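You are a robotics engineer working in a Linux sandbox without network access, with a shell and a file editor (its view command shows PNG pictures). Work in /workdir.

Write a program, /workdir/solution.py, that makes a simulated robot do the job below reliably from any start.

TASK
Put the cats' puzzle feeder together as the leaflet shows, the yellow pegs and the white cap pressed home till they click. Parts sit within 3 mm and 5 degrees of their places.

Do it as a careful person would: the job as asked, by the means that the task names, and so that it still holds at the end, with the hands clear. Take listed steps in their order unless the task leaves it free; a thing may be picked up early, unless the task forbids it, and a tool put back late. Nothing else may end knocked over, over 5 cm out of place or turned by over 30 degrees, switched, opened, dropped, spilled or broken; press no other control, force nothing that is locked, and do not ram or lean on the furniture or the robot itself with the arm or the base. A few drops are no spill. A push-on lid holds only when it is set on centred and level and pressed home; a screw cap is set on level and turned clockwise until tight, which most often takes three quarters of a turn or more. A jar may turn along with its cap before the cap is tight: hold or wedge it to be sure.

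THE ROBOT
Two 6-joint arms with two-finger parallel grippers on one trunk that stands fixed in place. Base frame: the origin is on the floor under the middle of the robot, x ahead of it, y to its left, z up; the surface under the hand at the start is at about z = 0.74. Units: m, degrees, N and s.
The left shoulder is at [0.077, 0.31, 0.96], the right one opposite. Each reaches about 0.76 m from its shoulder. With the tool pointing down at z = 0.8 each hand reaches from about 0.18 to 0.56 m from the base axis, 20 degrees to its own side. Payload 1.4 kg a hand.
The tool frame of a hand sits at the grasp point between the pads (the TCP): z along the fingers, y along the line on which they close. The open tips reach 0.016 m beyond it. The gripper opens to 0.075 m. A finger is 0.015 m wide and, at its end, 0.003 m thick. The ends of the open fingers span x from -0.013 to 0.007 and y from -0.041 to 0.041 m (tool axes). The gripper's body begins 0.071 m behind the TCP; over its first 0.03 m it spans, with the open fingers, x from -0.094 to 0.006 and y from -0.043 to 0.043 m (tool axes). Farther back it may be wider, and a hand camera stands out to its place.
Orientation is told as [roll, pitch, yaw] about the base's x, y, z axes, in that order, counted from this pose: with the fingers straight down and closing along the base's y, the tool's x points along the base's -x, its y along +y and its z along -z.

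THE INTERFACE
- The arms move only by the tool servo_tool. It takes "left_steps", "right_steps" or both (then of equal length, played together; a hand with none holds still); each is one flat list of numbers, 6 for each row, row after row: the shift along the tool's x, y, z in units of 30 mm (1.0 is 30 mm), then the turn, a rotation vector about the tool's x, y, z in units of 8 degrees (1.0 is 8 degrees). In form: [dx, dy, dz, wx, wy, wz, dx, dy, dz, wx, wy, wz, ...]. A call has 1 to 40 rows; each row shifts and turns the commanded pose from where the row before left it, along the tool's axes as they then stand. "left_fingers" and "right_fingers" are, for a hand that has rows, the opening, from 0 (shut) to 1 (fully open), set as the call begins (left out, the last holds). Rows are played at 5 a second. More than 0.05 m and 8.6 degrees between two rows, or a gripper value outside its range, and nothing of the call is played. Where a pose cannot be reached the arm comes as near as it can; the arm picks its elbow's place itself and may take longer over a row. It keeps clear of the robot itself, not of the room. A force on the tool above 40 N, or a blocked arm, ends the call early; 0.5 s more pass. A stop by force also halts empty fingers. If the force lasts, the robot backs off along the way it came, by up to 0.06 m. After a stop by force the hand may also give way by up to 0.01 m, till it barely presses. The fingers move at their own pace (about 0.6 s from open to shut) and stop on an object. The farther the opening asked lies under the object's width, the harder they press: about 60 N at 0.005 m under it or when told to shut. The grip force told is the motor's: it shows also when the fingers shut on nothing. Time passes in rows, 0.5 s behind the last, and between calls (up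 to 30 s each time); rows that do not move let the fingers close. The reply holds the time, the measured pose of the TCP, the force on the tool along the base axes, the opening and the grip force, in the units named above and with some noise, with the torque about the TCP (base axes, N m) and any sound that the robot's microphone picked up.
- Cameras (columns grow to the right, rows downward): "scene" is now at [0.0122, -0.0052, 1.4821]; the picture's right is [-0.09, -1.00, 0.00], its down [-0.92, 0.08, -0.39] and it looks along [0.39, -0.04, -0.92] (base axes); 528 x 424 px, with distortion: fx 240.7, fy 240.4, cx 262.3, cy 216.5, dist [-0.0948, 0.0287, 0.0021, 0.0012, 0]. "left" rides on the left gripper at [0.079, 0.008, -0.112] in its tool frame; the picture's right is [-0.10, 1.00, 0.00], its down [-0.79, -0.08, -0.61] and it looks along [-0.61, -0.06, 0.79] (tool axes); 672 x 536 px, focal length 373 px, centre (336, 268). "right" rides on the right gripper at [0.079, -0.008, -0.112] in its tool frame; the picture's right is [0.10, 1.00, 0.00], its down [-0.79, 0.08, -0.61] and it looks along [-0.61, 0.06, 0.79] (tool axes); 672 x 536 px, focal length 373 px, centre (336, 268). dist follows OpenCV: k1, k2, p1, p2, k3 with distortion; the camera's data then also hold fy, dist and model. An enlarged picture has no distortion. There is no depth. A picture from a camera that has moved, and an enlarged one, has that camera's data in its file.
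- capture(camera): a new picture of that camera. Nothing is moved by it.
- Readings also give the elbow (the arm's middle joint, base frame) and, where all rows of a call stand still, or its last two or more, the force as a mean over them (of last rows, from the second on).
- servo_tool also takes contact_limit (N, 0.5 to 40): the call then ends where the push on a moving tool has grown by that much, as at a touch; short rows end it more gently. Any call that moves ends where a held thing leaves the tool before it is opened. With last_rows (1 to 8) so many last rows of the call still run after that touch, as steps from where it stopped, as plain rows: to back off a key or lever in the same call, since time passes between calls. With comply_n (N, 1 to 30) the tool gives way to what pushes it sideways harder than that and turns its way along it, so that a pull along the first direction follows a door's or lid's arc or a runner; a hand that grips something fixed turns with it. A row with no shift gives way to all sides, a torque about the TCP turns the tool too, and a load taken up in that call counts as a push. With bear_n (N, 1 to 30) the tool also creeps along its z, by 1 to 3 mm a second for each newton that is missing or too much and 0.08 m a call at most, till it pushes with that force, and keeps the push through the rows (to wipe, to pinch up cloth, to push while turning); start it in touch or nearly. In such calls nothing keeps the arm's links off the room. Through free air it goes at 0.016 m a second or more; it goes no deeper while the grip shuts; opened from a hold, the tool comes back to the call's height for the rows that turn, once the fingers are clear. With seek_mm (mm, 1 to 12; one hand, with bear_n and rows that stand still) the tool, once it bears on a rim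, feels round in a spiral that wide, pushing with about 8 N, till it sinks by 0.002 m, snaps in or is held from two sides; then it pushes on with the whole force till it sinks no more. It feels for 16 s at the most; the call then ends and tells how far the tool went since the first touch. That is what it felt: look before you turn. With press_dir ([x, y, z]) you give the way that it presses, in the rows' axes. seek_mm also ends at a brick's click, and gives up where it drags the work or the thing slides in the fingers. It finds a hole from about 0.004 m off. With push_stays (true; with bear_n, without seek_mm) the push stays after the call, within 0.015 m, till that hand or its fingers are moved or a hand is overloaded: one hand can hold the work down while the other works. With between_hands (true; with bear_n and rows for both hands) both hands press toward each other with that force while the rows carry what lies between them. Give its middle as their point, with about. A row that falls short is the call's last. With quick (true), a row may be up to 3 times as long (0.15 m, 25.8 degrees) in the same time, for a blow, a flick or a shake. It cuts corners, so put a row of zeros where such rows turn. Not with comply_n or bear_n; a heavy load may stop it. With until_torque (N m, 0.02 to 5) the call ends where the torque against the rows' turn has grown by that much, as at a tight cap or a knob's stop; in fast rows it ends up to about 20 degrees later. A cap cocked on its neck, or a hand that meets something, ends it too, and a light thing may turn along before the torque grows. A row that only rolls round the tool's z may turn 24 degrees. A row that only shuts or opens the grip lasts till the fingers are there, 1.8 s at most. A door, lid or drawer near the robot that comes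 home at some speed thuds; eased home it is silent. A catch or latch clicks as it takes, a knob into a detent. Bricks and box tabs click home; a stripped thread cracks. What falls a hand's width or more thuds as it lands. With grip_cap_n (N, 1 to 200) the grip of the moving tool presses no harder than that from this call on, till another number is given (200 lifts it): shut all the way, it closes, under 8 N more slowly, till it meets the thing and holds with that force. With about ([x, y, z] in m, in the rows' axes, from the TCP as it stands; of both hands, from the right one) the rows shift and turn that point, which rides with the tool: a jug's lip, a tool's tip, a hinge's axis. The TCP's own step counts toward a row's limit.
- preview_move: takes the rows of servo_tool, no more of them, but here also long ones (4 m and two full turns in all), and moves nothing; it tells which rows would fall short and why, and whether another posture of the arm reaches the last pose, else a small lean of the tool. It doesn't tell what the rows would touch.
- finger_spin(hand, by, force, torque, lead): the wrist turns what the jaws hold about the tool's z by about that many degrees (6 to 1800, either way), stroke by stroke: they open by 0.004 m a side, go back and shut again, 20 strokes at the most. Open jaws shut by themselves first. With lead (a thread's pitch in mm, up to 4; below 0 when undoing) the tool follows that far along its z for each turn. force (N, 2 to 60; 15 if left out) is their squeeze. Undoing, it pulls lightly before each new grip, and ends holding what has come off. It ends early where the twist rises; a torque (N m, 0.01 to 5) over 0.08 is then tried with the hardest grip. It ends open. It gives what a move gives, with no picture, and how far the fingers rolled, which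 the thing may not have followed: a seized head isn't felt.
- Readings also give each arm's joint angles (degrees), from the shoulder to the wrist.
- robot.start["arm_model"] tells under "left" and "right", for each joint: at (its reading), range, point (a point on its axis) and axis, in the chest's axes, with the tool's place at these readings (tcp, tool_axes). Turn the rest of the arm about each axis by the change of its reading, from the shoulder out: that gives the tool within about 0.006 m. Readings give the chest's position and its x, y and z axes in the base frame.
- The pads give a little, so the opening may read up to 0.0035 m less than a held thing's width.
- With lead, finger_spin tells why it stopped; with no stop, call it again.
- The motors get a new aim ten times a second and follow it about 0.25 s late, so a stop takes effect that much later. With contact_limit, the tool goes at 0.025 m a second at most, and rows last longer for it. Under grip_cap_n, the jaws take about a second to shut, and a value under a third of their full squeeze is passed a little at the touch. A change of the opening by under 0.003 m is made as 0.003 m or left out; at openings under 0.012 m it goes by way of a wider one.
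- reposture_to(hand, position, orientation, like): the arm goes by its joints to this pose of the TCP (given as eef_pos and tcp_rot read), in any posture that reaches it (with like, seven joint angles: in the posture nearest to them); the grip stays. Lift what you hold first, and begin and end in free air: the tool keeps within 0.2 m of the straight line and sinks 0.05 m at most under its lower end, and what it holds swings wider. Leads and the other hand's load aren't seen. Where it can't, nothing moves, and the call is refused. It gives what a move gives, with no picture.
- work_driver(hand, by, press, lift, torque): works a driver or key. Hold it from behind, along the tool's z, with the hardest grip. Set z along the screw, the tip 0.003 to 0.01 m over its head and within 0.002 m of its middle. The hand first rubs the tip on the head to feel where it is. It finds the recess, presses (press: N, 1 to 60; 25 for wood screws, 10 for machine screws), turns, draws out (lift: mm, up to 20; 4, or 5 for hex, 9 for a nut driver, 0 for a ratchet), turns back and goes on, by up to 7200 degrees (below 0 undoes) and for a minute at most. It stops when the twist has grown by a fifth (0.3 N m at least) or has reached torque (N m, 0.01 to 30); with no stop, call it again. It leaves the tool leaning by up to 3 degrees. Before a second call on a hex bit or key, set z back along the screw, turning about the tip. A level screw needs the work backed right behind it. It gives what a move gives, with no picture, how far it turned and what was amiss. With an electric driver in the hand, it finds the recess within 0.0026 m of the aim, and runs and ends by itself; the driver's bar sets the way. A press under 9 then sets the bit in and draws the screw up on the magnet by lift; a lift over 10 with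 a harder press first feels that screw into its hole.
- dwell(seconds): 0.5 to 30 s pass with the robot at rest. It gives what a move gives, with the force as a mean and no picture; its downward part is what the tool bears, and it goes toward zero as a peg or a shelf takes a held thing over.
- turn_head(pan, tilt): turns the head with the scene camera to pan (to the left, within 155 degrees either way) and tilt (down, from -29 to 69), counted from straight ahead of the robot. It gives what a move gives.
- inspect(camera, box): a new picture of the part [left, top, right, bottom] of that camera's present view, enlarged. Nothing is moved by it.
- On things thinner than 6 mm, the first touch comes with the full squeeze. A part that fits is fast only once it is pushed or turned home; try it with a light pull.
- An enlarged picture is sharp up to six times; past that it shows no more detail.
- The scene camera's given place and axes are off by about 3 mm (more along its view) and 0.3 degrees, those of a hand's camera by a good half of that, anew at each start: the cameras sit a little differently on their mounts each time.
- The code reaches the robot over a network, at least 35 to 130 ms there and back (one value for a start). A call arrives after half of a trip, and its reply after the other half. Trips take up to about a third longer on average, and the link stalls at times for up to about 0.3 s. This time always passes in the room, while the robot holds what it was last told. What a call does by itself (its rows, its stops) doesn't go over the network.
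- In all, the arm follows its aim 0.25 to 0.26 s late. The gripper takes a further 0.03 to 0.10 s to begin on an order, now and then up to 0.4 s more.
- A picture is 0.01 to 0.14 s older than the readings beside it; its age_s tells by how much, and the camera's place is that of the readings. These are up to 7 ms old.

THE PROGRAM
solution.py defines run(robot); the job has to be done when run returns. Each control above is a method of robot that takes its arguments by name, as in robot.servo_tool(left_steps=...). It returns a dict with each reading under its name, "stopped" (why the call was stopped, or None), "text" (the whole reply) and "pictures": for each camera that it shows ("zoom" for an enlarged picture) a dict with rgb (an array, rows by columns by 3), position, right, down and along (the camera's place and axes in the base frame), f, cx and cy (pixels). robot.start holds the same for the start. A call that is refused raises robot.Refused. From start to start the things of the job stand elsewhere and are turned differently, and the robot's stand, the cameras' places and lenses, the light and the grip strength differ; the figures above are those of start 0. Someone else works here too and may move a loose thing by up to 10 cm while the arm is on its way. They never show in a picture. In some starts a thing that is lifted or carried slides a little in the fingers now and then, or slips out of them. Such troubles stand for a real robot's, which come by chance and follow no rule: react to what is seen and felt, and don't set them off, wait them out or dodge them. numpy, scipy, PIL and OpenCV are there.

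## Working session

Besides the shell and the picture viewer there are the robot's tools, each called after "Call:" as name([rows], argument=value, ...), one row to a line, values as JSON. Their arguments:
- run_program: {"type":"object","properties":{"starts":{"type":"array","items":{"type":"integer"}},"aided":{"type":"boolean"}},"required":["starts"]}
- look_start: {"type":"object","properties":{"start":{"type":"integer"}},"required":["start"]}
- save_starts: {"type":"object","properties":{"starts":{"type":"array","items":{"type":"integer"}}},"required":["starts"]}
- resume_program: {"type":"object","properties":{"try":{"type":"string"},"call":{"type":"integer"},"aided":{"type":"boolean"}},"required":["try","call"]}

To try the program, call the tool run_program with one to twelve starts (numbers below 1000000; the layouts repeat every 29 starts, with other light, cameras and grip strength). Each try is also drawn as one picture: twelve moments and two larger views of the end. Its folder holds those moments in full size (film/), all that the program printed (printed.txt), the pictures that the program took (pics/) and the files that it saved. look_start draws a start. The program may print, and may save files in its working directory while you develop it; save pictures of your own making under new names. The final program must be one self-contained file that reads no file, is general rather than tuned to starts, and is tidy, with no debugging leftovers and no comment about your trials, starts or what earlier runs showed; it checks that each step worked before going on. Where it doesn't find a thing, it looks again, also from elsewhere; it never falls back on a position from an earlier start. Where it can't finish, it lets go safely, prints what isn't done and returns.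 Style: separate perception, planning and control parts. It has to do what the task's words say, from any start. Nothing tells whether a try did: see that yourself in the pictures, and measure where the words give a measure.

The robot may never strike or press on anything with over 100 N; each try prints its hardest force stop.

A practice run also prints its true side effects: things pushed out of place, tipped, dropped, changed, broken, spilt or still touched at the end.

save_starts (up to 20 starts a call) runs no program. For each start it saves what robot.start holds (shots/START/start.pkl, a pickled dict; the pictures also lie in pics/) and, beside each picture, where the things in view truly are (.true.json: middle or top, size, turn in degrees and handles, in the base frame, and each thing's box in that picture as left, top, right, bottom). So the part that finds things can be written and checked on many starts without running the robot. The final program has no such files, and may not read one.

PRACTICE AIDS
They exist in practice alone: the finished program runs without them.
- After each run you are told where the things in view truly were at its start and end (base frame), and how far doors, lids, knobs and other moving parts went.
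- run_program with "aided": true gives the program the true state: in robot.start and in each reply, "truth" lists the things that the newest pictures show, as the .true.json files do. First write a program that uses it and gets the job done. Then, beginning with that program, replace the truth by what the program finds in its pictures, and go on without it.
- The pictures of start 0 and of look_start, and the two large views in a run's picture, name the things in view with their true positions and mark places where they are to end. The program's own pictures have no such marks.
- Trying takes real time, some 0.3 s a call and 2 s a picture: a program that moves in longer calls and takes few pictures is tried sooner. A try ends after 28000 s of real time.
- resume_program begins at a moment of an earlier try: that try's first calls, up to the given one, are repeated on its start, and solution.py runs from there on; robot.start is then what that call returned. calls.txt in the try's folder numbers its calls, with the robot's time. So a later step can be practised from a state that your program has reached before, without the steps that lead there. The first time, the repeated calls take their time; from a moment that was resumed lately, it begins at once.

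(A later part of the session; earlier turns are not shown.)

```bash
cd /workdir && cat src/e_finding.py
```

```text
# ======================================================================================================================
# Perception: finding the board, the trays and the parts
# ======================================================================================================================

WORK_LOW, WORK_HIGH = np.array([0.16, -0.72]), np.array([0.86, 0.72])  # the part of the table that is searched
SHELVES = 0.78  # nothing beyond this x is within reach
CELL = 0.004  # the grain of the plan view


def plan_points(cells):
    return WORK_LOW + np.asarray(cells)[..., ::-1] * CELL


def plan_cells(points):
    return (np.asarray(points)[..., 1::-1] - WORK_LOW[::-1]) / CELL


def plan_view(view, z):
    """The picture redrawn from straight above for things at the level z; rows run along x, columns along y."""
    x, y = np.meshgrid(*(np.arange(low, high, CELL) for low, high in zip(WORK_LOW, WORK_HIGH)), indexing="ij")
    pixels = view.project(np.stack([x, y, np.full_like(x, z)], -1))
    return view.colours(pixels) * view.inside(pixels)[..., None]


def largest_patch(mask):
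    """The corners of the convex hull round the largest patch of a plan view's mask, on the table."""
    count, labels, stats, _ = cv2.connectedComponentsWithStats(
        cv2.morphologyEx(np.uint8(mask), cv2.MORPH_OPEN, np.ones((3, 3))))
    if count < 2:
        return np.zeros((0, 3)), 0
    patch = 1 + np.argmax(stats[1:, cv2.CC_STAT_AREA])
    corners = plan_points(cv2.convexHull(cv2.findNonZero(np.uint8(labels == patch)))[:, 0])
    return np.c_[corners, np.full(len(corners), TABLE)], stats[patch, cv2.CC_STAT_AREA] * CELL ** 2


def find_table(view):
    hue, saturation, value = hsv(plan_view(view, TABLE))
    return largest_patch((np.abs(hue - 43) < 7) & (np.abs(saturation - 0.25) < 0.12) & (value > 0.3))[0]


def find_walls(view):
    """The shelves at the back and the upright leaflet, as convex pieces."""
    _, saturation, value = hsv(plan_view(view, TABLE))
    paper = np.uint8((saturation < 0.17) & (value > 0.5))
    paper[:int((0.62 - WORK_LOW[0]) / CELL)] = 0
    foot, area = largest_patch(cv2.morphologyEx(paper, cv2.MORPH_CLOSE, np.ones((3, 3))))
    shelves = box_corners((SHELVES, -1, TABLE), (1.2, 1, TABLE + 0.13))
    return [shelves, np.vstack([foot, foot + 0.3 * Z])] if area > 0.003 else [shelves]


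def find_rectangle(evidence, half):
    """The level pose on the table at which a rectangle of that half size best covers the evidence, and its score."""
    size = int(np.linalg.norm(half) / CELL) + 5
    x, y = np.meshgrid(*[np.arange(-size, size + 1) * CELL] * 2, indexing="ij")
    best = (-np.inf, None)
    for yaw in range(0, 180, 3):
        c, s = np.cos(np.radians(yaw)), np.sin(np.radians(yaw))
        beyond = np.maximum(np.abs(c * x + s * y) - half[0], np.abs(c * y - s * x) - half[1])
        kernel = np.float32(ramp(beyond, CELL / 2, -CELL / 2) * 2 - (beyond < 3 * CELL))
        fit = cv2.filter2D(np.float32(evidence), -1, kernel / (4 * half[0] * half[1] / CELL ** 2),
                           borderType=cv2.BORDER_CONSTANT)
        _, cover, _, cell = cv2.minMaxLoc(fit)
        if cover > best[0]:
            best = (cover, pose(rot(Z, yaw), (*plan_points(cell), TABLE)))
    return best[1], best[0]


def rectangle_rim(view, frame, half, z, spacing=0.006):
    """Points on a level rectangle of a frame, with the outward normals in the picture."""
    points, outward = [], []
    for axis, sign in itertools.product((0, 1), (1, -1)):
        along = np.arange(-half[1 - axis] + spacing, half[1 - axis] - spacing / 2, spacing)
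        side = np.full((len(along), 3), z)
        side[:, axis], side[:, 1 - axis] = sign * half[axis], along
        points.append(side)
        outward.append(np.tile(sign * frame[:3, axis], (len(along), 1)))
    points, outward = apply(frame, np.vstack(points)), np.vstack(outward)
    return points, curve_normals(view, points, np.cross(frame[:3, 2], outward), outward)


def is_free(middle, seated):
    """Whether no part sits at that place of the board."""
    return all(np.linalg.norm(seat.position[:2] - middle) > 0.025 for seat in seated)


def board_circles(view, board, seated, spacing=2.5):
    """Points on the rims of the board's empty holes, with the outward normals in the picture."""
    openings = ([(middle, WELL_RADIUS) for middle in WELLS] + [(middle, PEG_HOLE_RADIUS) for middle in PEG_HOLES]
                + [(middle, TUNNEL_HOLE_RADIUS) for middle in TUNNEL_HOLES])
    circles = [circle(view, board, (*middle, BOARD_TOP), radius, spacing)
               for middle, radius in openings if is_free(middle, seated)]
    return np.vstack([np.zeros((0, 3))] + [c[0] for c in circles]), np.vstack([np.zeros((0, 2))] + [c[1] for c in circles])


def board_edges(view, board, seated, reach, hidden):
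    """The board's holes and rim and the outlines of the parts seated on it, measured in a picture."""
    found, hidden = [], hidden.copy()
    parts = sorted((seat.within(board) for seat in seated), key=lambda p: np.linalg.norm(p.position - view.eye))
    for part in parts:
        if view.local(part.position)[2] > 0.05 and view.inside(view.project(part.position), -40):
            if part.kind not in (SPINNER, CAP):  # the spinner may have turned
                found += [replace(e, trust=0.15) for e in part_edges(view, part, reach, hidden)]
            hidden |= view.cover(part.pieces(), 3)
    if not any(part.kind is SPINNER for part in parts):
        hidden |= view.cover([apply(board, AXLE_PIECE)], 3)
    middle = view.on_level(view.centre, TABLE)
    nearest = apply(board, np.clip(apply(inverse(board), middle), (*-BOARD_HALF, 0), (*BOARD_HALF, 0)))
    reach = reach * view.f / max(np.linalg.norm(nearest - view.eye), 0.15)
    rim = find_edges(view, *rectangle_rim(view, board, BOARD_HALF, BOARD_TOP), reach, hidden, board_rim_strength)
    holes = find_edges(view, *board_circles(view, board, seated), reach, hidden, hollow_strength)
    return found + [holes, replace(rim, trust=0.5)]


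def fit_board(view, guess, seated, hidden, spread, reaches=(0.008, 0.005, 0.003, 0.002, 0.0015)):
    """Fits the board near a guess. Returns its pose and the share of the edges that were found."""
    board, _, edges = refine(guess, lambda b, reach: board_edges(view, b, seated, reach, hidden), spread, reaches)
    found, looked = agreement(edges, 0.001)
    return board, found / (looked + 20)


def find_board(view, seated, hidden):
    """The board's pose, or None."""
    hue, saturation, value = hsv(plan_view(view, TABLE + BOARD_TOP))
    wood = hue_near(hue, 39, 7) * ramp(saturation, 0.38, 0.48) * ramp(value, 0.15, 0.25)
    wood = np.maximum(wood, 0.6 * ramp(saturation, 0.38, 0.48))  # or parts on it
    guess, cover = find_rectangle(wood, BOARD_HALF)
    spread = spread_of((0.01, 0.01, 1e-5), (1e-3, 1e-3, 5))
    board, share = max((fit_board(view, guess @ pose(rot(Z, yaw)), seated, hidden, spread) for yaw in (0, 180)),
                       key=lambda fit: fit[1])
    return board if cover > 0.3 and share > 0.5 else None


def level_camera(view, board):
    """The correction of a camera's pose (in its own frame) that puts the empty board level and on the table."""
    seen, _ = fit_board(view, board, [], view.cover([]), spread_of(0.004, (0.35, 0.35, 2)), (0.003, 0.002, 0.0015))
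    levelled = pose(turn_onto(seen[:3, 2], Z) @ seen[:3, :3], (*seen[:2, 3], TABLE))
    return inverse(view.camera) @ levelled @ inverse(seen) @ view.camera


def find_trays(view):
    """The convex pieces of the trays."""
    hue, saturation, value = hsv(plan_view(view, TABLE + 0.006))
    dark = (value < 0.45) & (value > 0.08) & ((saturation < 0.14) | ((np.abs(hue - 205) < 50) & (saturation < 0.4)))
    evidence = np.float32(dark) + cv2.morphologyEx(np.float32(dark), cv2.MORPH_CLOSE, np.ones((19, 19))) * ~dark * 0.7
    evidence[:int((0.25 - WORK_LOW[0]) / CELL)] = 0
    hue, saturation, _ = hsv(plan_view(view, TABLE + 0.02))
    rack = hue_near(hue, 30, 6) * ramp(saturation, 0.38, 0.46) * ramp(saturation, 0.72, 0.64)
    probes = np.array([(x, 0.051, 0) for x in np.linspace(-0.1, 0.1, 15)]
                      + [(0.08, y, 0) for y in np.linspace(-0.065, -0.005, 6)])
    pieces = []
    for _ in range(2):
        frame, cover = find_rectangle(evidence, (0.125, 0.0825))
        if cover < 0.45:
            break
        rim = cv2.convexHull(np.int32(plan_cells(apply(frame, block((-135, -95, 0), (135, 95, 0))))))
        cv2.fillConvexPoly(evidence, rim, 0)
        turned = [frame @ pose(rot(Z, yaw)) for yaw in (0, 180)]
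        wood = [map_coordinates(rack, plan_cells(apply(f, probes)).T[::-1], order=1).mean() for f in turned]
        model = SPINNER_TRAY if max(wood) > 0.25 else CUP_TRAY
        frame = fit_tray(view, turned[int(np.argmax(wood))], model)
        pieces += [apply(frame, piece) for piece in model]
    return pieces


def fit_tray(view, guess, model):
    def measure(frame, reach):
        points, normals = silhouette(view, [apply(frame, model[0])], 6)
        return [find_edges(view, points, normals, reach * view.scale(frame[:3, 3]), view.cover([]), hollow_strength)]
    return refine(guess, measure, spread_of((0.01, 0.01, 1e-5), (1e-3, 1e-3, 5)), (0.01, 0.006, 0.003, 0.002))[0]


def match(view, kind, poses, evidence, reach):
    """Slides each pose across the picture to where the part best covers the evidence (1 for, -1 against, 0 hidden).

    Returns (gain, pose) pairs, best first; the gain is in pixels.
    """
    middle = np.mean([p[:3, 3] for p in poses], 0)
    scale = view.scale(middle)
    shrink = min(1.0, 28 / (kind.radius * scale))
    spread = max(np.linalg.norm(p[:3, 3] - middle) for p in poses)
    half, slide = int((kind.radius + spread) * 1.35 * scale * shrink) + 3, int(reach * scale * shrink) + 1
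    centre = view.project(middle)
    size = 2 * (half + slide) + 1
    to_patch = np.c_[np.eye(2) * shrink, half + slide - centre * shrink]
    patch = cv2.warpAffine(np.float32(evidence), to_patch, (size, size), flags=cv2.INTER_LINEAR)
    results = []
    for candidate in poses:
        shape = np.zeros((2 * half + 1, 2 * half + 1), np.uint8)
        for piece in kind.pieces:
            corners = (view.project(apply(candidate, piece)) - centre) * shrink + half
            cv2.fillConvexPoly(shape, cv2.convexHull(np.int32(corners * 16)), 1, shift=4)
        margin = cv2.dilate(shape, np.ones((5, 5), np.uint8)) - shape
        fit = (cv2.matchTemplate(patch, np.float32(shape), cv2.TM_CCORR)
               - 0.5 * cv2.matchTemplate(np.maximum(patch, 0), np.float32(margin), cv2.TM_CCORR))
        _, gain, _, cell = cv2.minMaxLoc(fit)
        offset = view.camera[:3, :2] @ ((np.array(cell) - slide) / shrink / scale)
        results.append((gain / shrink ** 2, shifted(candidate, offset)))
    return sorted(results, key=lambda r: -r[0])


def varied(kind, ranked):
    """The best matches that differ from each other; a cap's outline tells too little to leave any out."""
    chosen, apart = [], 40 if kind is CAP else 16
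    for gain, candidate in ranked:
        if kind is not CAP and (len(chosen) == 6 or gain < ranked[0][0] - 0.25 * abs(ranked[0][0])):
            break
        if all(turn_apart(kind, candidate, c) > apart or gap(candidate, c)[0] > 0.01 for c in chosen):
            chosen.append(candidate)
    return chosen


def colour_evidence(kind, like, hidden):
    return (2 * like - 1 if kind is not CAP else 1.3 * like - 0.3) * ~hidden


def coverage(view, part, like, hidden):
    """The share of a part's unhidden pixels that have its colour."""
    mask = view.cover(part.pieces()) & ~hidden
    return float(like[mask].mean()) if mask.any() else 0.0


def cap_shading(view, cap):
    """How well the light and shade on a cap fit its pose: what faces up is bright, and its bore is dark."""
    side, spokes = lathe(*[(9, z) for z in range(-7, 7, 3)], count=16), np.tile(ring(1, 0, 16), (5, 1))
    faces = lathe((1, 9), (4, 9), (6, 9), (6.7, -9), (1, -9), (2.5, -9), count=16)
    points = apply(cap, np.vstack([side, faces]))
    normals = np.vstack([spokes, np.outer(np.sign(faces[:, 2]), Z)]) @ cap[:3, :3].T
    expected = (0.7 + 0.3 * normals[:, 2]) * np.where(np.arange(len(points)) < len(points) - 32, 1, 0.45)
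    facing = np.maximum(np.sum(normals * unit(view.eye - points), 1) - 0.1, 0)
    (a, shared), (_, b) = np.cov(expected, view.colours(view.project(points))[:, 2], aweights=facing)
    return shared / np.sqrt((a + 0.001) * (b + 0.001))


def rating(view, part, edges, like, hidden, tolerance):
    """How well a part explains the picture, from 0 to 1."""
    found, looked = agreement(edges, tolerance)
    colour = coverage(view, part, like, hidden)
    if part.kind is CAP:
        colour = min(colour / 0.5, 1) * cap_shading(view, part.pose)
    return 0.6 * found / (looked + 4) + 0.4 * colour


def height_of(points, supports):
    """The height of the table, or of the box on it, under each point."""
    heights = np.full(len(points), TABLE)
    for box in supports:
        sides = np.array([box[4] - box[0], box[2] - box[0]])[:, :2]
        within = np.linalg.norm(sides, axis=1) / 2 - np.abs((points - box.mean(0))[:, :2] @ unit(sides).T)
        heights = np.where(within.min(1) > 0.0025, np.maximum(heights, box[:, 2].max()), heights)
    return heights


def rest(view, part, like, supports):
    """Slides a part along the line of sight till what is seen of it stands on something."""
    points, sight = part.skin(), unit(part.position - view.eye)
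    borne = view.lookup(like > 0.3, view.project(points)) | (part.kind is CAP)
    if part.kind in (PEG, TUNNEL) and part.tilt < 15:
        borne &= part.kind.skin[:, 2] > -0.0172  # its pins may stand in holes

    def sunk(step):
        moved = points + step * sight
        return np.mean(moved[:, 2] < np.where(borne, height_of(moved, supports), TABLE) - 0.001) > 0.01
    return shifted(part.pose, (next(filter(sunk, np.arange(-0.05, 0.04, 0.0005)), 0.0) - 0.0015) * sight)


def fit_loose(view, kind, guess, like, hidden, supports):
    """Fits a part that lies about."""
    def measure(candidate, reach):
        return part_edges(view, Part(kind, candidate), reach, hidden)
    sight = unit(guess[:3, 3] - view.eye)
    spread = spread_of(0.005, 8)
    spread[:3, :3] -= np.outer(sight, sight) * (0.005 ** 2 - 0.001 ** 2)
    current = refine(guess, measure, spread, (0.004, 0.003, 0.002) if kind is not CAP else (0.002, 0.002))[0]
    current, _, edges = refine(rest(view, Part(kind, current), like, supports), measure, spread, (0.002, 0.0015, 0.001))
    return Part(kind, current, rating(view, Part(kind, current), edges, like, hidden, 0.0012))


def stands_out(view, colours):
    """How much each pixel is paler or brighter than its surroundings, from 0 to 1: glare on the table isn't."""
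    size = 2 * int(0.03 * view.scale(view.on_level(view.centre, TABLE))) + 1
    _, saturation, value = colours
    usual = [cv2.medianBlur(np.uint8(np.clip(c, 0, 1) * 255), min(size, 151)) / 255 for c in (saturation, value)]
    return np.maximum(ramp(usual[0] - saturation, 0.03, 0.07), ramp(value - usual[1], 0.12, 0.2))


def find_parts(view, kinds, ignored, supports):
    """The loose parts of these kinds that a picture shows outside the ignored pixels."""
    colours = hsv(view.rgb)
    likes = {kind: likeness(kind, colours) * ~ignored for kind in KINDS}
    patches = {kind: cv2.erode(np.uint8(likes[kind] > 0.6), np.ones((3, 3))) > 0 for kind in KINDS if kind is not CAP}
    parts = []
    for kind in kinds:
        others = ignored | np.any([patch for other, patch in patches.items() if other is not kind], 0)
        if kind is CAP:  # gleams on the other parts are white, too
            others |= view.cover([piece for part in parts for piece in part.pieces()], 2)
            likes[kind] *= stands_out(view, colours)
        parts += find_kind(view, kind, likes[kind] * ~others, others, supports)
    return parts


def find_kind(view, kind, like, others, supports):
    """Explains the patches of a kind's colour by parts, the largest patch first."""
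    parts, unexplained = [], cv2.morphologyEx(np.uint8(like > 0.5), cv2.MORPH_OPEN, np.ones((3, 3)))
    for _ in range(12):
        count, labels, stats, middles = cv2.connectedComponentsWithStats(unexplained)
        if count < 2:
            break
        patch = 1 + np.argmax(stats[1:, cv2.CC_STAT_AREA])
        spot = view.on_level(middles[patch], TABLE + 0.015)
        if stats[patch, cv2.CC_STAT_AREA] < (0.5 if kind is CAP else 0.25) * kind.area * view.scale(spot) ** 2:
            break
        reach = np.clip(stats[patch, 2:4].max() / view.scale(spot) / 2 - 0.3 * kind.radius, 0.012, 0.08)
        near, window = view.crop(spot, 1.4 * kind.radius + reach + 0.01)
        ranked = match(near, kind, [pose(turned, spot) for turned in likely_turns(kind)],
                       colour_evidence(kind, like[window], others[window]), reach)
        part = max((fit_loose(near, kind, guess, like[window], others[window], supports) for guess in varied(kind, ranked)),
                   key=lambda p: p.score - 0.0004 * p.tilt * (kind is not PEG))
        covered = near.cover(part.pieces(), 2)
        if VERBOSE: print('  cand', kind.name, (part.position * 1000).round(), round(part.tilt), round(part.score, 2), round(unexplained[window][covered].sum() / kind.area / view.scale(spot) ** 2, 2))  #dbg
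        if part.score > 0.5 and unexplained[window][covered].sum() > 0.3 * kind.area * view.scale(spot) ** 2:
            parts.append(part)
            like[window][covered] = unexplained[window][covered] = 0
            others[window] |= near.cover(part.pieces())
        else:
            unexplained[labels == patch] = 0
    return parts


@dataclass
class Scene:
    """What stands where."""
    board: np.ndarray
    seated: list  # of SEATS
    loose: list
    trays: list
    walls: list
    table: np.ndarray

    def supports(self):
        return self.trays + [apply(self.board, BOARD_PIECE)]

    def feeder(self):
        """The convex pieces of what stands on the board."""
        return [apply(self.board, AXLE_PIECE)] + [p for seat in self.seated for p in seat.within(self.board).pieces()]

    def irrelevant(self, view):
        """The pixels in which no loose part is looked for."""
        ground = view.ground()
        beyond = (ground[..., 0] > SHELVES + 0.02) | (np.abs(ground[..., 1]) > WORK_HIGH[1])
        margin = 0.002 * view.scale(self.board[:3, 3])
        above_table = np.vstack([self.table, self.table + 0.04 * Z])
        return beyond | ~view.cover([above_table]) | view.cover(self.feeder() + self.walls[1:], margin)


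def still_seated(view, board, seated):
    """Those of the seated parts that the picture doesn't show to be gone."""
    colours, present, nearer = hsv(view.rgb), [], view.cover([])
    for seat in sorted(seated, key=lambda s: np.linalg.norm(s.within(board).position - view.eye)):
        part = seat.within(board)
        shown = view.cover(part.pieces()) & ~nearer
        capped = any(np.allclose(other.position[:2], seat.position[:2]) for other in present)
        if capped or seat.kind.clicks or likeness(seat.kind, colours[:, shown]).sum() >= 0.35 * shown.sum():
            present.append(seat)
            nearer |= shown
    return [seat for seat in seated if seat in present]


def survey(view, seated):
    """The scene in an overview of the table, or None if the board isn't found."""
    board = find_board(view, seated, view.cover([]))
    if board is None:
        return None
    scene = Scene(board, still_seated(view, board, seated), [], find_trays(view), find_walls(view), find_table(view))
    found = find_parts(view, KINDS, scene.irrelevant(view), scene.supports())
    for kind in KINDS:
        count = sum(seat.kind is kind and seat not in scene.seated for seat in SEATS)
        scene.loose += sorted((part for part in found if part.kind is kind), key=lambda p: -p.score)[:count]
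    return scene
```

```bash
cd /workdir && cat src/f_hands.py
```

```text
# ======================================================================================================================
# Perception: what the hands' cameras tell
# ======================================================================================================================

def about(origin, other):
    """The matrix that turns a twist about one origin into the same motion as a twist about another."""
    return np.block([[np.eye(3), np.cross(other - origin, np.eye(3))], [np.zeros((3, 3)), np.eye(3)]])


class ArmModel:
    """Learns by how much a tool's true pose differs from what the motors tell (a Kalman filter).

    The unknowns are offsets of the joints, the tool and the arm's base, the joints' sag and play under the links'
    weight, and a remainder that holds only near the place where it was measured.
    """
    LASTING = np.r_[[0.04] * 6, [0.003] * 3, [0.02] * 3, [0.004] * 3, [0.02] * 3, 0.003, 0.003, 0.01, 0.01, [0.01] * 3]
    LOCAL = np.r_[[0.0015] * 3, [0.005] * 3]
    LOCAL_REACH = 0.15
    MASSES = np.array([1.4, 1.0, 0.45, 0.4, 0.6])

    def __init__(self, side):
        self.side = side
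        self.state = np.zeros(len(self.LASTING) + 6)
        self.covariance = np.diag(np.r_[self.LASTING, self.LOCAL] ** 2)
        self.measured_at = np.eye(4)

    def design(self, read):
        """The tool's twist for each unknown."""
        points, axes, _ = arm_frames(solve_arm(read, self.side)[0], self.side)
        joints = np.swapaxes(np.concatenate([np.cross(axes, read[..., None, :3, 3] - points), axes], -1), -1, -2)
        middles = np.stack([points[..., 1:3, :].mean(-2), points[..., 2:4, :].mean(-2), points[..., 3, :],
                            points[..., 4, :], apply(read, (-0.04, 0, -0.11))], -2)
        moments = np.triu(np.tile(self.MASSES, (5, 1))) @ middles - np.cumsum(self.MASSES[::-1])[::-1, None] * points[..., 1:, :]
        torques = np.sum(np.cross(moments, -9.8 * Z) * axes[..., 1:, :], -1)[..., None, :]
        tool, plain = np.zeros(joints.shape), np.broadcast_to(np.eye(6), joints.shape)
        tool[..., :3, :3] = tool[..., 3:, 3:] = read[..., :3, :3]
        return np.concatenate([joints, tool, plain, joints[..., 1:5] * torques[..., :4],
                               joints[..., 3:] * np.tanh(torques[..., 2:] / 0.05), plain], -1)

    def fading(self, read):
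        """The share of each unknown that holds at a pose: the remainder fades with the way from where it was measured."""
        distance, angle = gap(read, self.measured_at)
        kept = np.exp(-((distance + 0.002 * angle) / self.LOCAL_REACH) ** 2 / 2)
        return np.where(np.arange(len(self.state)) < len(self.LASTING), 1.0, kept[..., None])

    def belief(self, read):
        """The state and its covariance at a pose."""
        fading = self.fading(read)
        fresh = np.diag(np.r_[0 * self.LASTING, (1.08 - fading[-1] ** 2) * self.LOCAL ** 2])
        return fading * self.state, self.covariance * np.outer(fading, fading) + fresh

    def true(self, read):
        return nudged(read, (self.design(read) @ (self.fading(read) * self.state)[..., None])[..., 0])

    def read(self, true, rounds=3):
        """What the motors tell when the tool is at that pose."""
        read = true
        for _ in range(rounds):
            read = nudged(read, twist_between(self.true(read), true))
        return read

    def spread(self, read, origin):
        """The covariance of the tool's twist about an origin."""
        design = about(read[:3, 3], origin) @ self.design(read)
        return design @ self.belief(read)[1] @ design.T

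    def learn(self, read, expected, seen, spread, remaining):
        """Takes in that the hand's camera saw a thing elsewhere than expected.

        spread and remaining are the covariances of that difference before and after the fit.
        """
        state, covariance = self.belief(read)
        design, believed = self.design(read), self.true(read)
        implied = expected @ inverse(seen) @ believed
        change = about(read[:3, 3], expected[:3, 3])
        gain = covariance @ (change @ design).T @ np.linalg.inv(spread)
        self.state = state + gain @ change @ (twist_between(read, implied) - design @ state)
        self.covariance = covariance - gain @ (spread - remaining) @ gain.T
        self.measured_at = read


def find_fingers(view, width):
    """How far off their place a picture, given in the tool's frame, shows the fingertips; or None."""
    pieces = finger_pieces(1, width / 2, FINGER[1:4]) + finger_pieces(-1, width / 2, FINGER[1:4])

    def measure(hand, reach):
        points, normals = silhouette(view, [apply(hand, piece) for piece in pieces], 1.5)
        tips = points[:, 2] > hand[2, 3] - 0.029
        return [find_edges(view, points[tips], normals[tips], reach * view.scale(np.zeros(3)), view.cover([]),
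                           hollow_strength)]
    hand, _, edges = refine(np.eye(4), measure, spread_of(0.002, 0.01), (0.007, 0.005, 0.003, 0.002, 0.001))
    found, looked = agreement(edges, 0.0004)
    return hand[:3, 3] if found > 0.6 * looked else None


def hand_mask(view, tool, width):
    return view.cover([apply(tool, piece) for piece in hand_pieces(width)], 0.0007 * view.scale(tool[:3, 3]) + 1)


def slide_board(view, board, seated, hidden, reach):
    """Turns the board about the camera, by so many pixels at most, to where its edges best meet the picture's."""
    brightness = np.log(cv2.GaussianBlur(view.rgb.sum(2), (0, 0), 2) + 0.05)
    yellowness = np.log(cv2.GaussianBlur((view.rgb[..., 0] + 0.02) / (view.rgb[..., 2] + 0.02), (0, 0), 2))
    slopes = [[np.pad(g * ~hidden, 2 * reach) for g in np.gradient(image)] for image in (brightness, -yellowness)]
    shifts = np.arange(-reach, reach + 1, 2)

    def swung(rotvec):
        return view.camera @ pose(turn(rotvec)) @ inverse(view.camera)
    best = (-np.inf, board)
    for roll, nearer in itertools.product(np.radians(np.arange(-4, 5) * reach / 32), np.array([-1, 0, 1]) * reach / 8000):
        guess = shifted(swung(roll * Z) @ board, nearer * view.camera[:3, 2])
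        total = -0.0002 * np.float32(np.add.outer(shifts ** 2, shifts ** 2)) * (64 / reach) ** 2
        outlines = board_circles(view, guess, seated, 8), rectangle_rim(view, guess, BOARD_HALF, BOARD_TOP, 0.008)
        for (points, normals), (down, right) in zip(outlines, slopes):
            pixels = view.project(points)
            seen = view.inside(pixels, 1 - reach) & (view.local(points)[:, 2] > 0.03)
            for (x, y), (nx, ny) in zip(pixels[seen].astype(int) + reach, np.float32(normals[seen])):
                window = np.s_[y:y + 2 * reach + 1:2, x:x + 2 * reach + 1:2]
                total += np.clip(right[window] * nx + down[window] * ny, -0.05, 0.05)
        _, score, _, (x, y) = cv2.minMaxLoc(total)
        if score > best[0]:
            best = (score, swung(np.array([-shifts[y], shifts[x], 0]) / view.f) @ guess)
    return best[1]


def spot_board(view, board, seated, hidden, spread):
    """Fits the board in a hand's picture. Returns its pose, the covariance and the share of edges found."""
    def fit(start):
        seen, remaining, edges = refine(start, lambda b, reach: board_edges(view, b, seated, reach, hidden), spread,
                                        (0.005, 0.003, 0.002, 0.0012, 0.0008), board)
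        found, looked = agreement(edges)
        return seen, remaining, found / (looked + 10)
    fits = [fit(board)]
    if fits[0][2] < 0.75:
        unsure = np.sqrt(np.trace(spread[3:, 3:])) > 0.03
        fits.append(fit(slide_board(view, board, seated, hidden, 80 if unsure else 40)))
    return max(fits, key=lambda f: f[2])


def polish(view, part, hidden, spread, reaches, expected=None):
    """Fits a part near its pose; its score is the share of edges found."""
    seen, _, edges = refine(part.pose, lambda p, reach: part_edges(view, replace(part, pose=p), reach, hidden),
                            spread, reaches, expected)
    found, looked = agreement(edges)
    return replace(part, pose=seen, score=found / (looked + 4))


def spot_part(view, part, hidden, spread):
    """Looks for a part round about where it is expected."""
    kind = part.kind
    near, window = view.crop(part.position, 1.5 * kind.radius + 0.03)
    like, hidden = likeness(kind, hsv(near.rgb)), hidden[window]
    guesses = [part.pose]
    if kind is PEG and part.tilt > 45:
        guesses.append(turned_about(part.pose, part.position, rot(Z, 180)))
    if kind is CAP:
        like *= stands_out(near, hsv(near.rgb))
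        guesses += [pose(turned, part.position) for turned in resting_turns(CAP)[:2] + resting_turns(CAP)[2::3]]
    fits = []
    for guess in guesses:
        start = match(near, kind, [guess], colour_evidence(kind, like, hidden), 0.022)[0][1]
        reaches = (0.006, 0.004, 0.003, 0.002, 0.001)[2 * (kind is CAP):]
        seen = polish(near, Part(kind, start), hidden, spread, reaches, guess)
        seen.score = rating(near, seen, part_edges(near, seen, 0.001, hidden), like, hidden, 0.0007)
        fits.append(seen)
    return max(fits, key=lambda p: p.score + 0.04 * (p is fits[0]))


def spot_held(view, tool, held, hidden, slack):
    """Fits a part in the fingers, which may have slid or swung about the line on which they close.

    held and the result are given in the tool's frame; slack scales how far it may have moved.
    """
    frame = np.kron(np.eye(2), tool[:3, :3])
    spread = frame @ spread_of((0.002 * slack, 0.0005, 0.002 * slack), (1, 4 * slack, 1.5)) @ frame.T
    part = held.within(tool)
    seen = polish(view, part, hidden, spread, (0.004, 0.003, 0.002, 0.001, 0.0006)[2 * (slack < 1):])
    if seen.score < 0.7:
        swung = [turned_about(part.pose, apply(tool, 0.008 * Z), rot(tool[:3, 1], a)) for a in range(-40, 41, 10)]
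        evidence = colour_evidence(held.kind, likeness(held.kind, hsv(view.rgb)), hidden)
        for _, start in match(view, held.kind, swung, evidence, 0.015)[:4]:
            slid = shifted(start, -tool[:3, 1] * ((start - part.pose)[:3, 3] @ tool[:3, 1]))
            other = polish(view, replace(part, pose=slid), hidden, spread, (0.004, 0.003, 0.002, 0.001, 0.0006))
            if other.score > seen.score + 0.1:
                seen = other
    return seen.within(inverse(tool))
```

```bash
cd /workdir && sed -n 1,300p src/g_planning.py
```

```text
# ======================================================================================================================
# Planning: room to move
# ======================================================================================================================

TIP_POINTS = surface_points(finger_pieces(1, 0, FINGER[:3]), 0.0035)
SHANK_POINTS = surface_points(finger_pieces(1, 0, FINGER[2:]), 0.008)
BODY_POINTS = surface_points([PALM] + WRIST_AND_CAMERA, 0.014)
AXLE_POINTS = surface_points([AXLE_PIECE], 0.003)
LENS = np.array([0.079, 0, -0.112])
RELEASE = 0.016  # by how much the fingers open to let go
NO_WAY = -1000.0  # the merit of what can't be done; what is easy has a merit near zero


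def paired(points, width):
    """Points of one finger, for both fingers at that opening."""
    one = points + width / 2 * Y
    return np.vstack([one, one * (1, -1, 1)])


def hand_points(width):
    return np.vstack([paired(TIP_POINTS, width), paired(SHANK_POINTS, width), BODY_POINTS])


def backed(tool, distance):
    return shifted(tool, -distance * tool[..., :3, 2])


def way_in(tool):
    """The direction from which the fingers come down on both sides of a part: up, as far as their planes allow."""
    return unit(Z - tool[..., 2:3, 1] * tool[..., :3, 1])


class Relief:
    """A map of how high the things on the table reach."""
    LOW, GRAIN, SHAPE = np.array([-0.2, -0.9]), 0.002, (600, 900)

    def __init__(self, boxes, clouds):
        heights = np.full(self.SHAPE, TABLE, np.float32)
        for box in sorted(boxes, key=lambda b: b[:, 2].max()):
            cv2.fillConvexPoly(heights, cv2.convexHull(np.int32(np.stack(self.cells(box)[::-1], 1))), box[:, 2].max())
        for cloud in clouds:
            np.maximum.at(heights, self.cells(cloud), cloud[:, 2])
        self.maps = {0: cv2.morphologyEx(heights, cv2.MORPH_CLOSE, np.ones((3, 3)))}

    @classmethod
    def of(cls, scene, without=None):
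        parts = [seat.within(scene.board) for seat in scene.seated] + [p for p in scene.loose if p is not without]
        return cls(scene.supports() + scene.walls, [apply(scene.board, AXLE_POINTS)] + [p.skin() for p in parts])

    def cells(self, points):
        return tuple(np.clip(np.rint((points[..., k] - self.LOW[k]) / self.GRAIN), 0, self.SHAPE[k] - 1).astype(int)
                     for k in (0, 1))

    def above(self, points, margin=0):
        """How high each point is above the highest thing within the margin round it."""
        if margin not in self.maps:
            self.maps[margin] = cv2.dilate(self.maps[0], np.ones([2 * round(margin / self.GRAIN) + 1] * 2))
        return points[..., 2] - self.maps[margin][self.cells(points)]

    def room(self, tools, points, margin=0):
        """For each pose of a tool, the least height of its points."""
        return self.above(apply(tools, points), margin).min(-1)

    def body_room(self, tools, width):
        """The room to spare under a hand, its fingertips left out."""
        return np.minimum(self.room(tools, paired(SHANK_POINTS, width), 0.004) - 0.002,
                          self.room(tools, BODY_POINTS, 0.008) - 0.003)


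def room_merit(room, plenty):
    return np.where(room > 0, -0.8 * ramp(room, plenty, 0) ** 2, NO_WAY)


def posture_merit(model, tools, lift=0.05, load=0.3):
    """Rates tool poses by the reach to spare, there and higher up, and by the wrist's lever for a push downward."""
    read = model.read(tools, 1)
    q, margin = solve_arm(read, model.side)
    margin = np.minimum(margin, solve_arm(raised(read, lift), model.side)[1] + 2)
    lever = np.linalg.norm((arm_frames(q, model.side)[0][..., 3, :] - read[..., :3, 3])[..., :2], axis=-1)
    merit = -ramp(margin, 13, 2) ** 2 - load * (lever / 0.11) ** 2 - 0.15 * (q[..., 5] / 90) ** 2
    return np.where(margin > 2, merit, NO_WAY)


def attainable(q):
    """Joint angles brought within their ranges."""
    low = np.maximum(JOINT_RANGE[:, 0], np.where(np.arange(6) == 2, STRAIGHT_ELBOW, -np.inf))
    return np.clip(q, low, JOINT_RANGE[:, 1])


def joint_way(side, start, goal):
    """Poses on the way from one read pose to another on which the joints turn evenly."""
    first, last = (attainable(solve_arm(end, side)[0]) for end in (start, goal))
    for count in itertools.count(2):
        poses = forward(np.linspace(first, last, count), side)
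        distance, angle = gap(poses[:-1], poses[1:])
        if distance.max() < 0.035 and angle.max() < 7.5:
            return poses


def clear_level(model, start, goal, relief, points):
    """The lowest height of the TCP at which a hand's points pass from over one pose to over another."""
    for level in np.arange(min(start[2, 3], goal[2, 3]), 1.05, 0.012):
        ends = [model.read(raised(end, max(level - end[2, 3], 0)), 2) for end in (start, goal)]
        if relief.room(model.true(joint_way(model.side, *ends)), points, 0.02).min() > 0.022:
            break
    return level


def facing(side, point, tilt, spin):
    """A tool's axes, tilted forward from straight down toward a point and spun about the fingers."""
    return rot(Z, heading(point - shoulder(side))) @ rot(Y, -np.asarray(tilt)) @ rot(Z, spin) @ DOWN


def vantage(model, relief, point, distance, spin=0, least_tilt=0):
    """A pose from which the hand's camera sees a point at about that distance beyond the fingers; or None."""
    tools = backed(pose(facing(model.side, point, np.arange(least_tilt, 50, 5), spin), point), distance)
    fit = (posture_merit(model, tools, 0.03, 0) > -0.5) & (relief.room(tools, hand_points(OPEN), 0.02) > 0.035)
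    return tools[np.argmax(fit)] if fit.any() else None


# ======================================================================================================================
# Planning: grips
# ======================================================================================================================

GRIP = np.dtype([("tool", float, (4, 4)), ("width", float), ("bite", float), ("merit", float), ("family", "U60"),
                 ("seats", bool), ("gives", bool)])
ALL_ROUND = range(0, 360, 15)


def grips_at(point, width, bites, closing=Y, spins=ALL_ROUND, period=15, merit=0.0, seats=False, gives=False):
    """The grips at a point of a part (in millimetres), from all round the line on which the fingers close.

    A bite is how far beyond the TCP that point lies. The grips of a family differ only by the part's symmetry.
    seats and gives tell whether they leave the part free to be seated, or to be taken by the other hand.
    """
    records = []
    for bite, pitch in itertools.product(bites, range(-180, 180, 10)):
        tool = backed(pose(turn_onto(Y, closing) @ rot(Y, -pitch) @ DOWN, np.array(point) / 1000), bite / 1000)
        records += [(turned @ tool, width / 1000, bite / 1000, merit - 0.08 * (bite - bites[0]),
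                     str((*np.int32([*point, *closing * 9]).tolist(), bite, pitch, spin % period)),
                     seats and abs(pitch) <= 30, gives) for spin, turned in zip(spins, pose(rot(Z, spins)))]
    return records


def tunnel_grips():
    turned = dict(spins=(0, 180), period=180)
    records = []
    for y in (-14, 0, 14):
        records += grips_at((0, y, -3), 53, [8], X, merit=-0.02 * abs(y), seats=True, gives=y != 0, **turned)
    for x, z in ((0, 25), (-23, 8), (23, 8)):
        records += grips_at((x, 0, z), 56, [8], merit=-0.5, seats=x == 0, **turned)
    for y, sign in itertools.product((-1, 1), repeat=2):
        for spoke in rot(Y, range(0, -181, -30)) @ X:  # on the wall
            records += grips_at(25 * spoke + (0, 21 * y, 2.5), 3.3, [10], sign * spoke, merit=-0.5, gives=True, **turned)
        for spoke in rot(Y, (-36, -144)) @ X:  # from the arch to the opposite foot
            records += grips_at((0, 17 * y, 2.5) - 3.3 * spoke, 59.5, [6], sign * spoke, merit=-0.7, **turned)
    return records


def grip_table(records):
    return np.array(records, GRIP).view(np.recarray)


GRIPS = {
    CUP: grip_table(grips_at((0, 0, 8), 46, [8], seats=True)),
    LID: grip_table(grips_at((0, 0, 7), 15, [9], seats=True) + grips_at((0, 0, -6), 48, [10], merit=-0.8, gives=True)),
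    TUNNEL: grip_table(tunnel_grips()),
    PEG: grip_table(grips_at((0, 0, 17), 15, [10, 13], seats=True) + grips_at((0, 0, 6), 15.5, [10, 13], merit=-0.1)
                    + grips_at((0, 0, -9), 16, [10, 13], gives=True)
                    + grips_at((0, 0, -3), 16, [10, 13], merit=-0.3, gives=True)
                    + grips_at((0, 0, -26), 9, [10, 12], merit=-0.6, gives=True)
                    + [grip for end in (Z, -Z) for grip in grips_at((0, 0, 0), 58, [11], end, [0], merit=-0.6)]),
    SPINNER: grip_table(grips_at((0, 0, 9), 22, [8, 11], period=90, seats=True)
                        + grips_at((28, 0, -5), 4, [10], spins=range(0, 360, 90), period=90, merit=-0.5, gives=True)),
    CAP: grip_table(grips_at((0, 0, 2), 18, [9, 12], seats=True) + grips_at((0, 0, -2), 18, [9, 12], merit=-0.1)),
}
SKINS = {kind: KDTree(kind.skin) for kind in KINDS}

# How a part may be set down: what points up in its frame, by how much that may be off, and the turnovers still due.
RESTS = {CUP: [(Z, 20, 0), (X, 20, 1)], LID: [(Z, 35, 0)], TUNNEL: [(rot(X, -23) @ Z, 17, 0), (Y, 15, 1)],
         PEG: [(X, 35, 0)], SPINNER: [(Z, 35, 0), (X, 25, 1)], CAP: [(Z, 24, 0), (X, 24, 1)]}


def levelled(part):
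    """A part's pose; a round one is spun so that its y is level."""
    if part.kind.period:
        return part.pose
    return pose(rot(Z, heading(part.pose[:3, 2])) @ rot(Y, part.tilt), part.position)


def touches(kind, tools, points):
    """Whether a hand's points meet a part, for each pose of the tool in the part's frame."""
    return np.isfinite(SKINS[kind].query(apply(tools, points), distance_upper_bound=0.0026)[0]).any(-1)


def rest_merit(kind, rotations):
    """Rates the orientations in which a part might be let go on the table."""
    x, y, z = np.abs(rotations[..., 2, 0]), np.abs(rotations[..., 2, 1]), rotations[..., 2, 2]
    up = np.stack([x, y, z] if kind is TUNNEL else [np.hypot(x, y), 0 * z, z], -1)
    offs = [(angle_between(up, rest) / tolerance, due) for rest, tolerance, due in RESTS[kind]]
    return np.max([np.where(off < 1, -0.7 * off ** 2 - 3 * due, NO_WAY) for off, due in offs], 0)


def gripped(part, tool, grip):
    """A part in the tool's frame, once the fingers have shut on it and brought it into line."""
    held = inverse(tool) @ part.pose
    bite = apply(held @ grip.tool, grip.bite * Z)
    held = turned_about(held, bite, turn_onto((held @ grip.tool)[:3, 1], Y))
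    return Part(part.kind, shifted(held, -bite[1] * Y))


def motion_onto(part, other):
    """The motion that takes a part to another's place with the least turn that its symmetry allows."""
    rotation = turn_onto(part.pose[:3, 2], other.pose[:3, 2])
    if part.kind.period:
        turns = other.pose[:3, :3] @ rot(Z, range(0, 360, part.kind.period)) @ part.pose[:3, :3].T
        rotation = max(turns, key=np.trace)
    return pose(rotation, other.position - rotation @ part.position)


def landing_miss(foot, entry, eye):
    """How far beside its entry a part's foot stands, going by the line of sight on which it was seen."""
    return (foot + (foot - eye) * (entry[2] - foot[2]) / (foot[2] - eye[2])) - entry


# ======================================================================================================================
# Planning: how a part gets to its seat
# ======================================================================================================================

@dataclass(eq=False)
class Move:
    """A pose for one hand's tool."""
    merit: float = NO_WAY
    side: str = None
    tool: np.ndarray = None

    def __bool__(self):
        return bool(self.merit > NO_WAY / 2)


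@dataclass(eq=False)
class Pick(Move):
    """Taking a part: with which grip, how far the fingers are open before, and how far they scoop it along y."""
    part: Part = None
    grip: np.record = None
    opening: float = OPEN
    scoop: float = 0.0


class Seating(Move):
    """The pose in which the held part is seated."""


class PutDown(Move):
    """The pose in which the held part is let go on the table."""


@dataclass(eq=False)
class Handover(Move):
    """The pose in which the held part is offered, and how the other hand takes it."""
    taking: Pick = None


def best_of(sort, side, merits, tools):
    return sort(merits.max(), side, tools[np.argmax(merits)]) if len(merits) else sort()


def by_merit(move):
    return move.merit


def other_side(side):
    return "left" if side == "right" else "right"


class Planner:
    """Plans the way of one loose part to one seat: directly, through the other hand, or by way of the table."""
    PUT_DOWN_COST = 2.5
    MEETINGS = [(x, 0, z) for x in (0.30, 0.37) for z in (0.86, 0.90)]

    def __init__(self, scene, part, seat, models):
        self.scene, self.part, self.kind, self.models = scene, part, part.kind, models
        self.seat, self.relief = seat.within(scene.board), Relief.of(scene, part)
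        self.handover_cost = 1.0 if self.kind is PEG else 3.5
        self.seating_merits = {}

    def finger_gap(self, tools, widths, sign):
        """How far from the part one finger finds room; under zero where it has to scoop the part aside."""
        free = [self.relief.room(shifted(tools, sign * (widths / 2 + out)[:, None] * tools[:, :3, 1]),
                                 TIP_POINTS * (1, sign, 1)) > 0.0005 for out in np.arange(-5, 19) / 1000]
        return (np.cumprod(free, 0).sum(0) - 6) / 1000

    def picks(self, side, skew):
        """The best way to pick the part up for each family of grips, with the fingers that far askew."""
        part = Part(self.kind, levelled(self.part))
        grips, tools = GRIPS[self.kind], part.pose @ GRIPS[self.kind].tool
        keep = (np.abs(tools[:, 2, 1]) < 0.42) & (tools[:, 2, 2] < -0.45)
        grips, tools = grips[keep], tools[keep]
        bites = tools[:, :3, 3] + grips.bite[:, None] * tools[:, :3, 2]
        tools = turned_about(tools, bites, rot(Z, skew))
```

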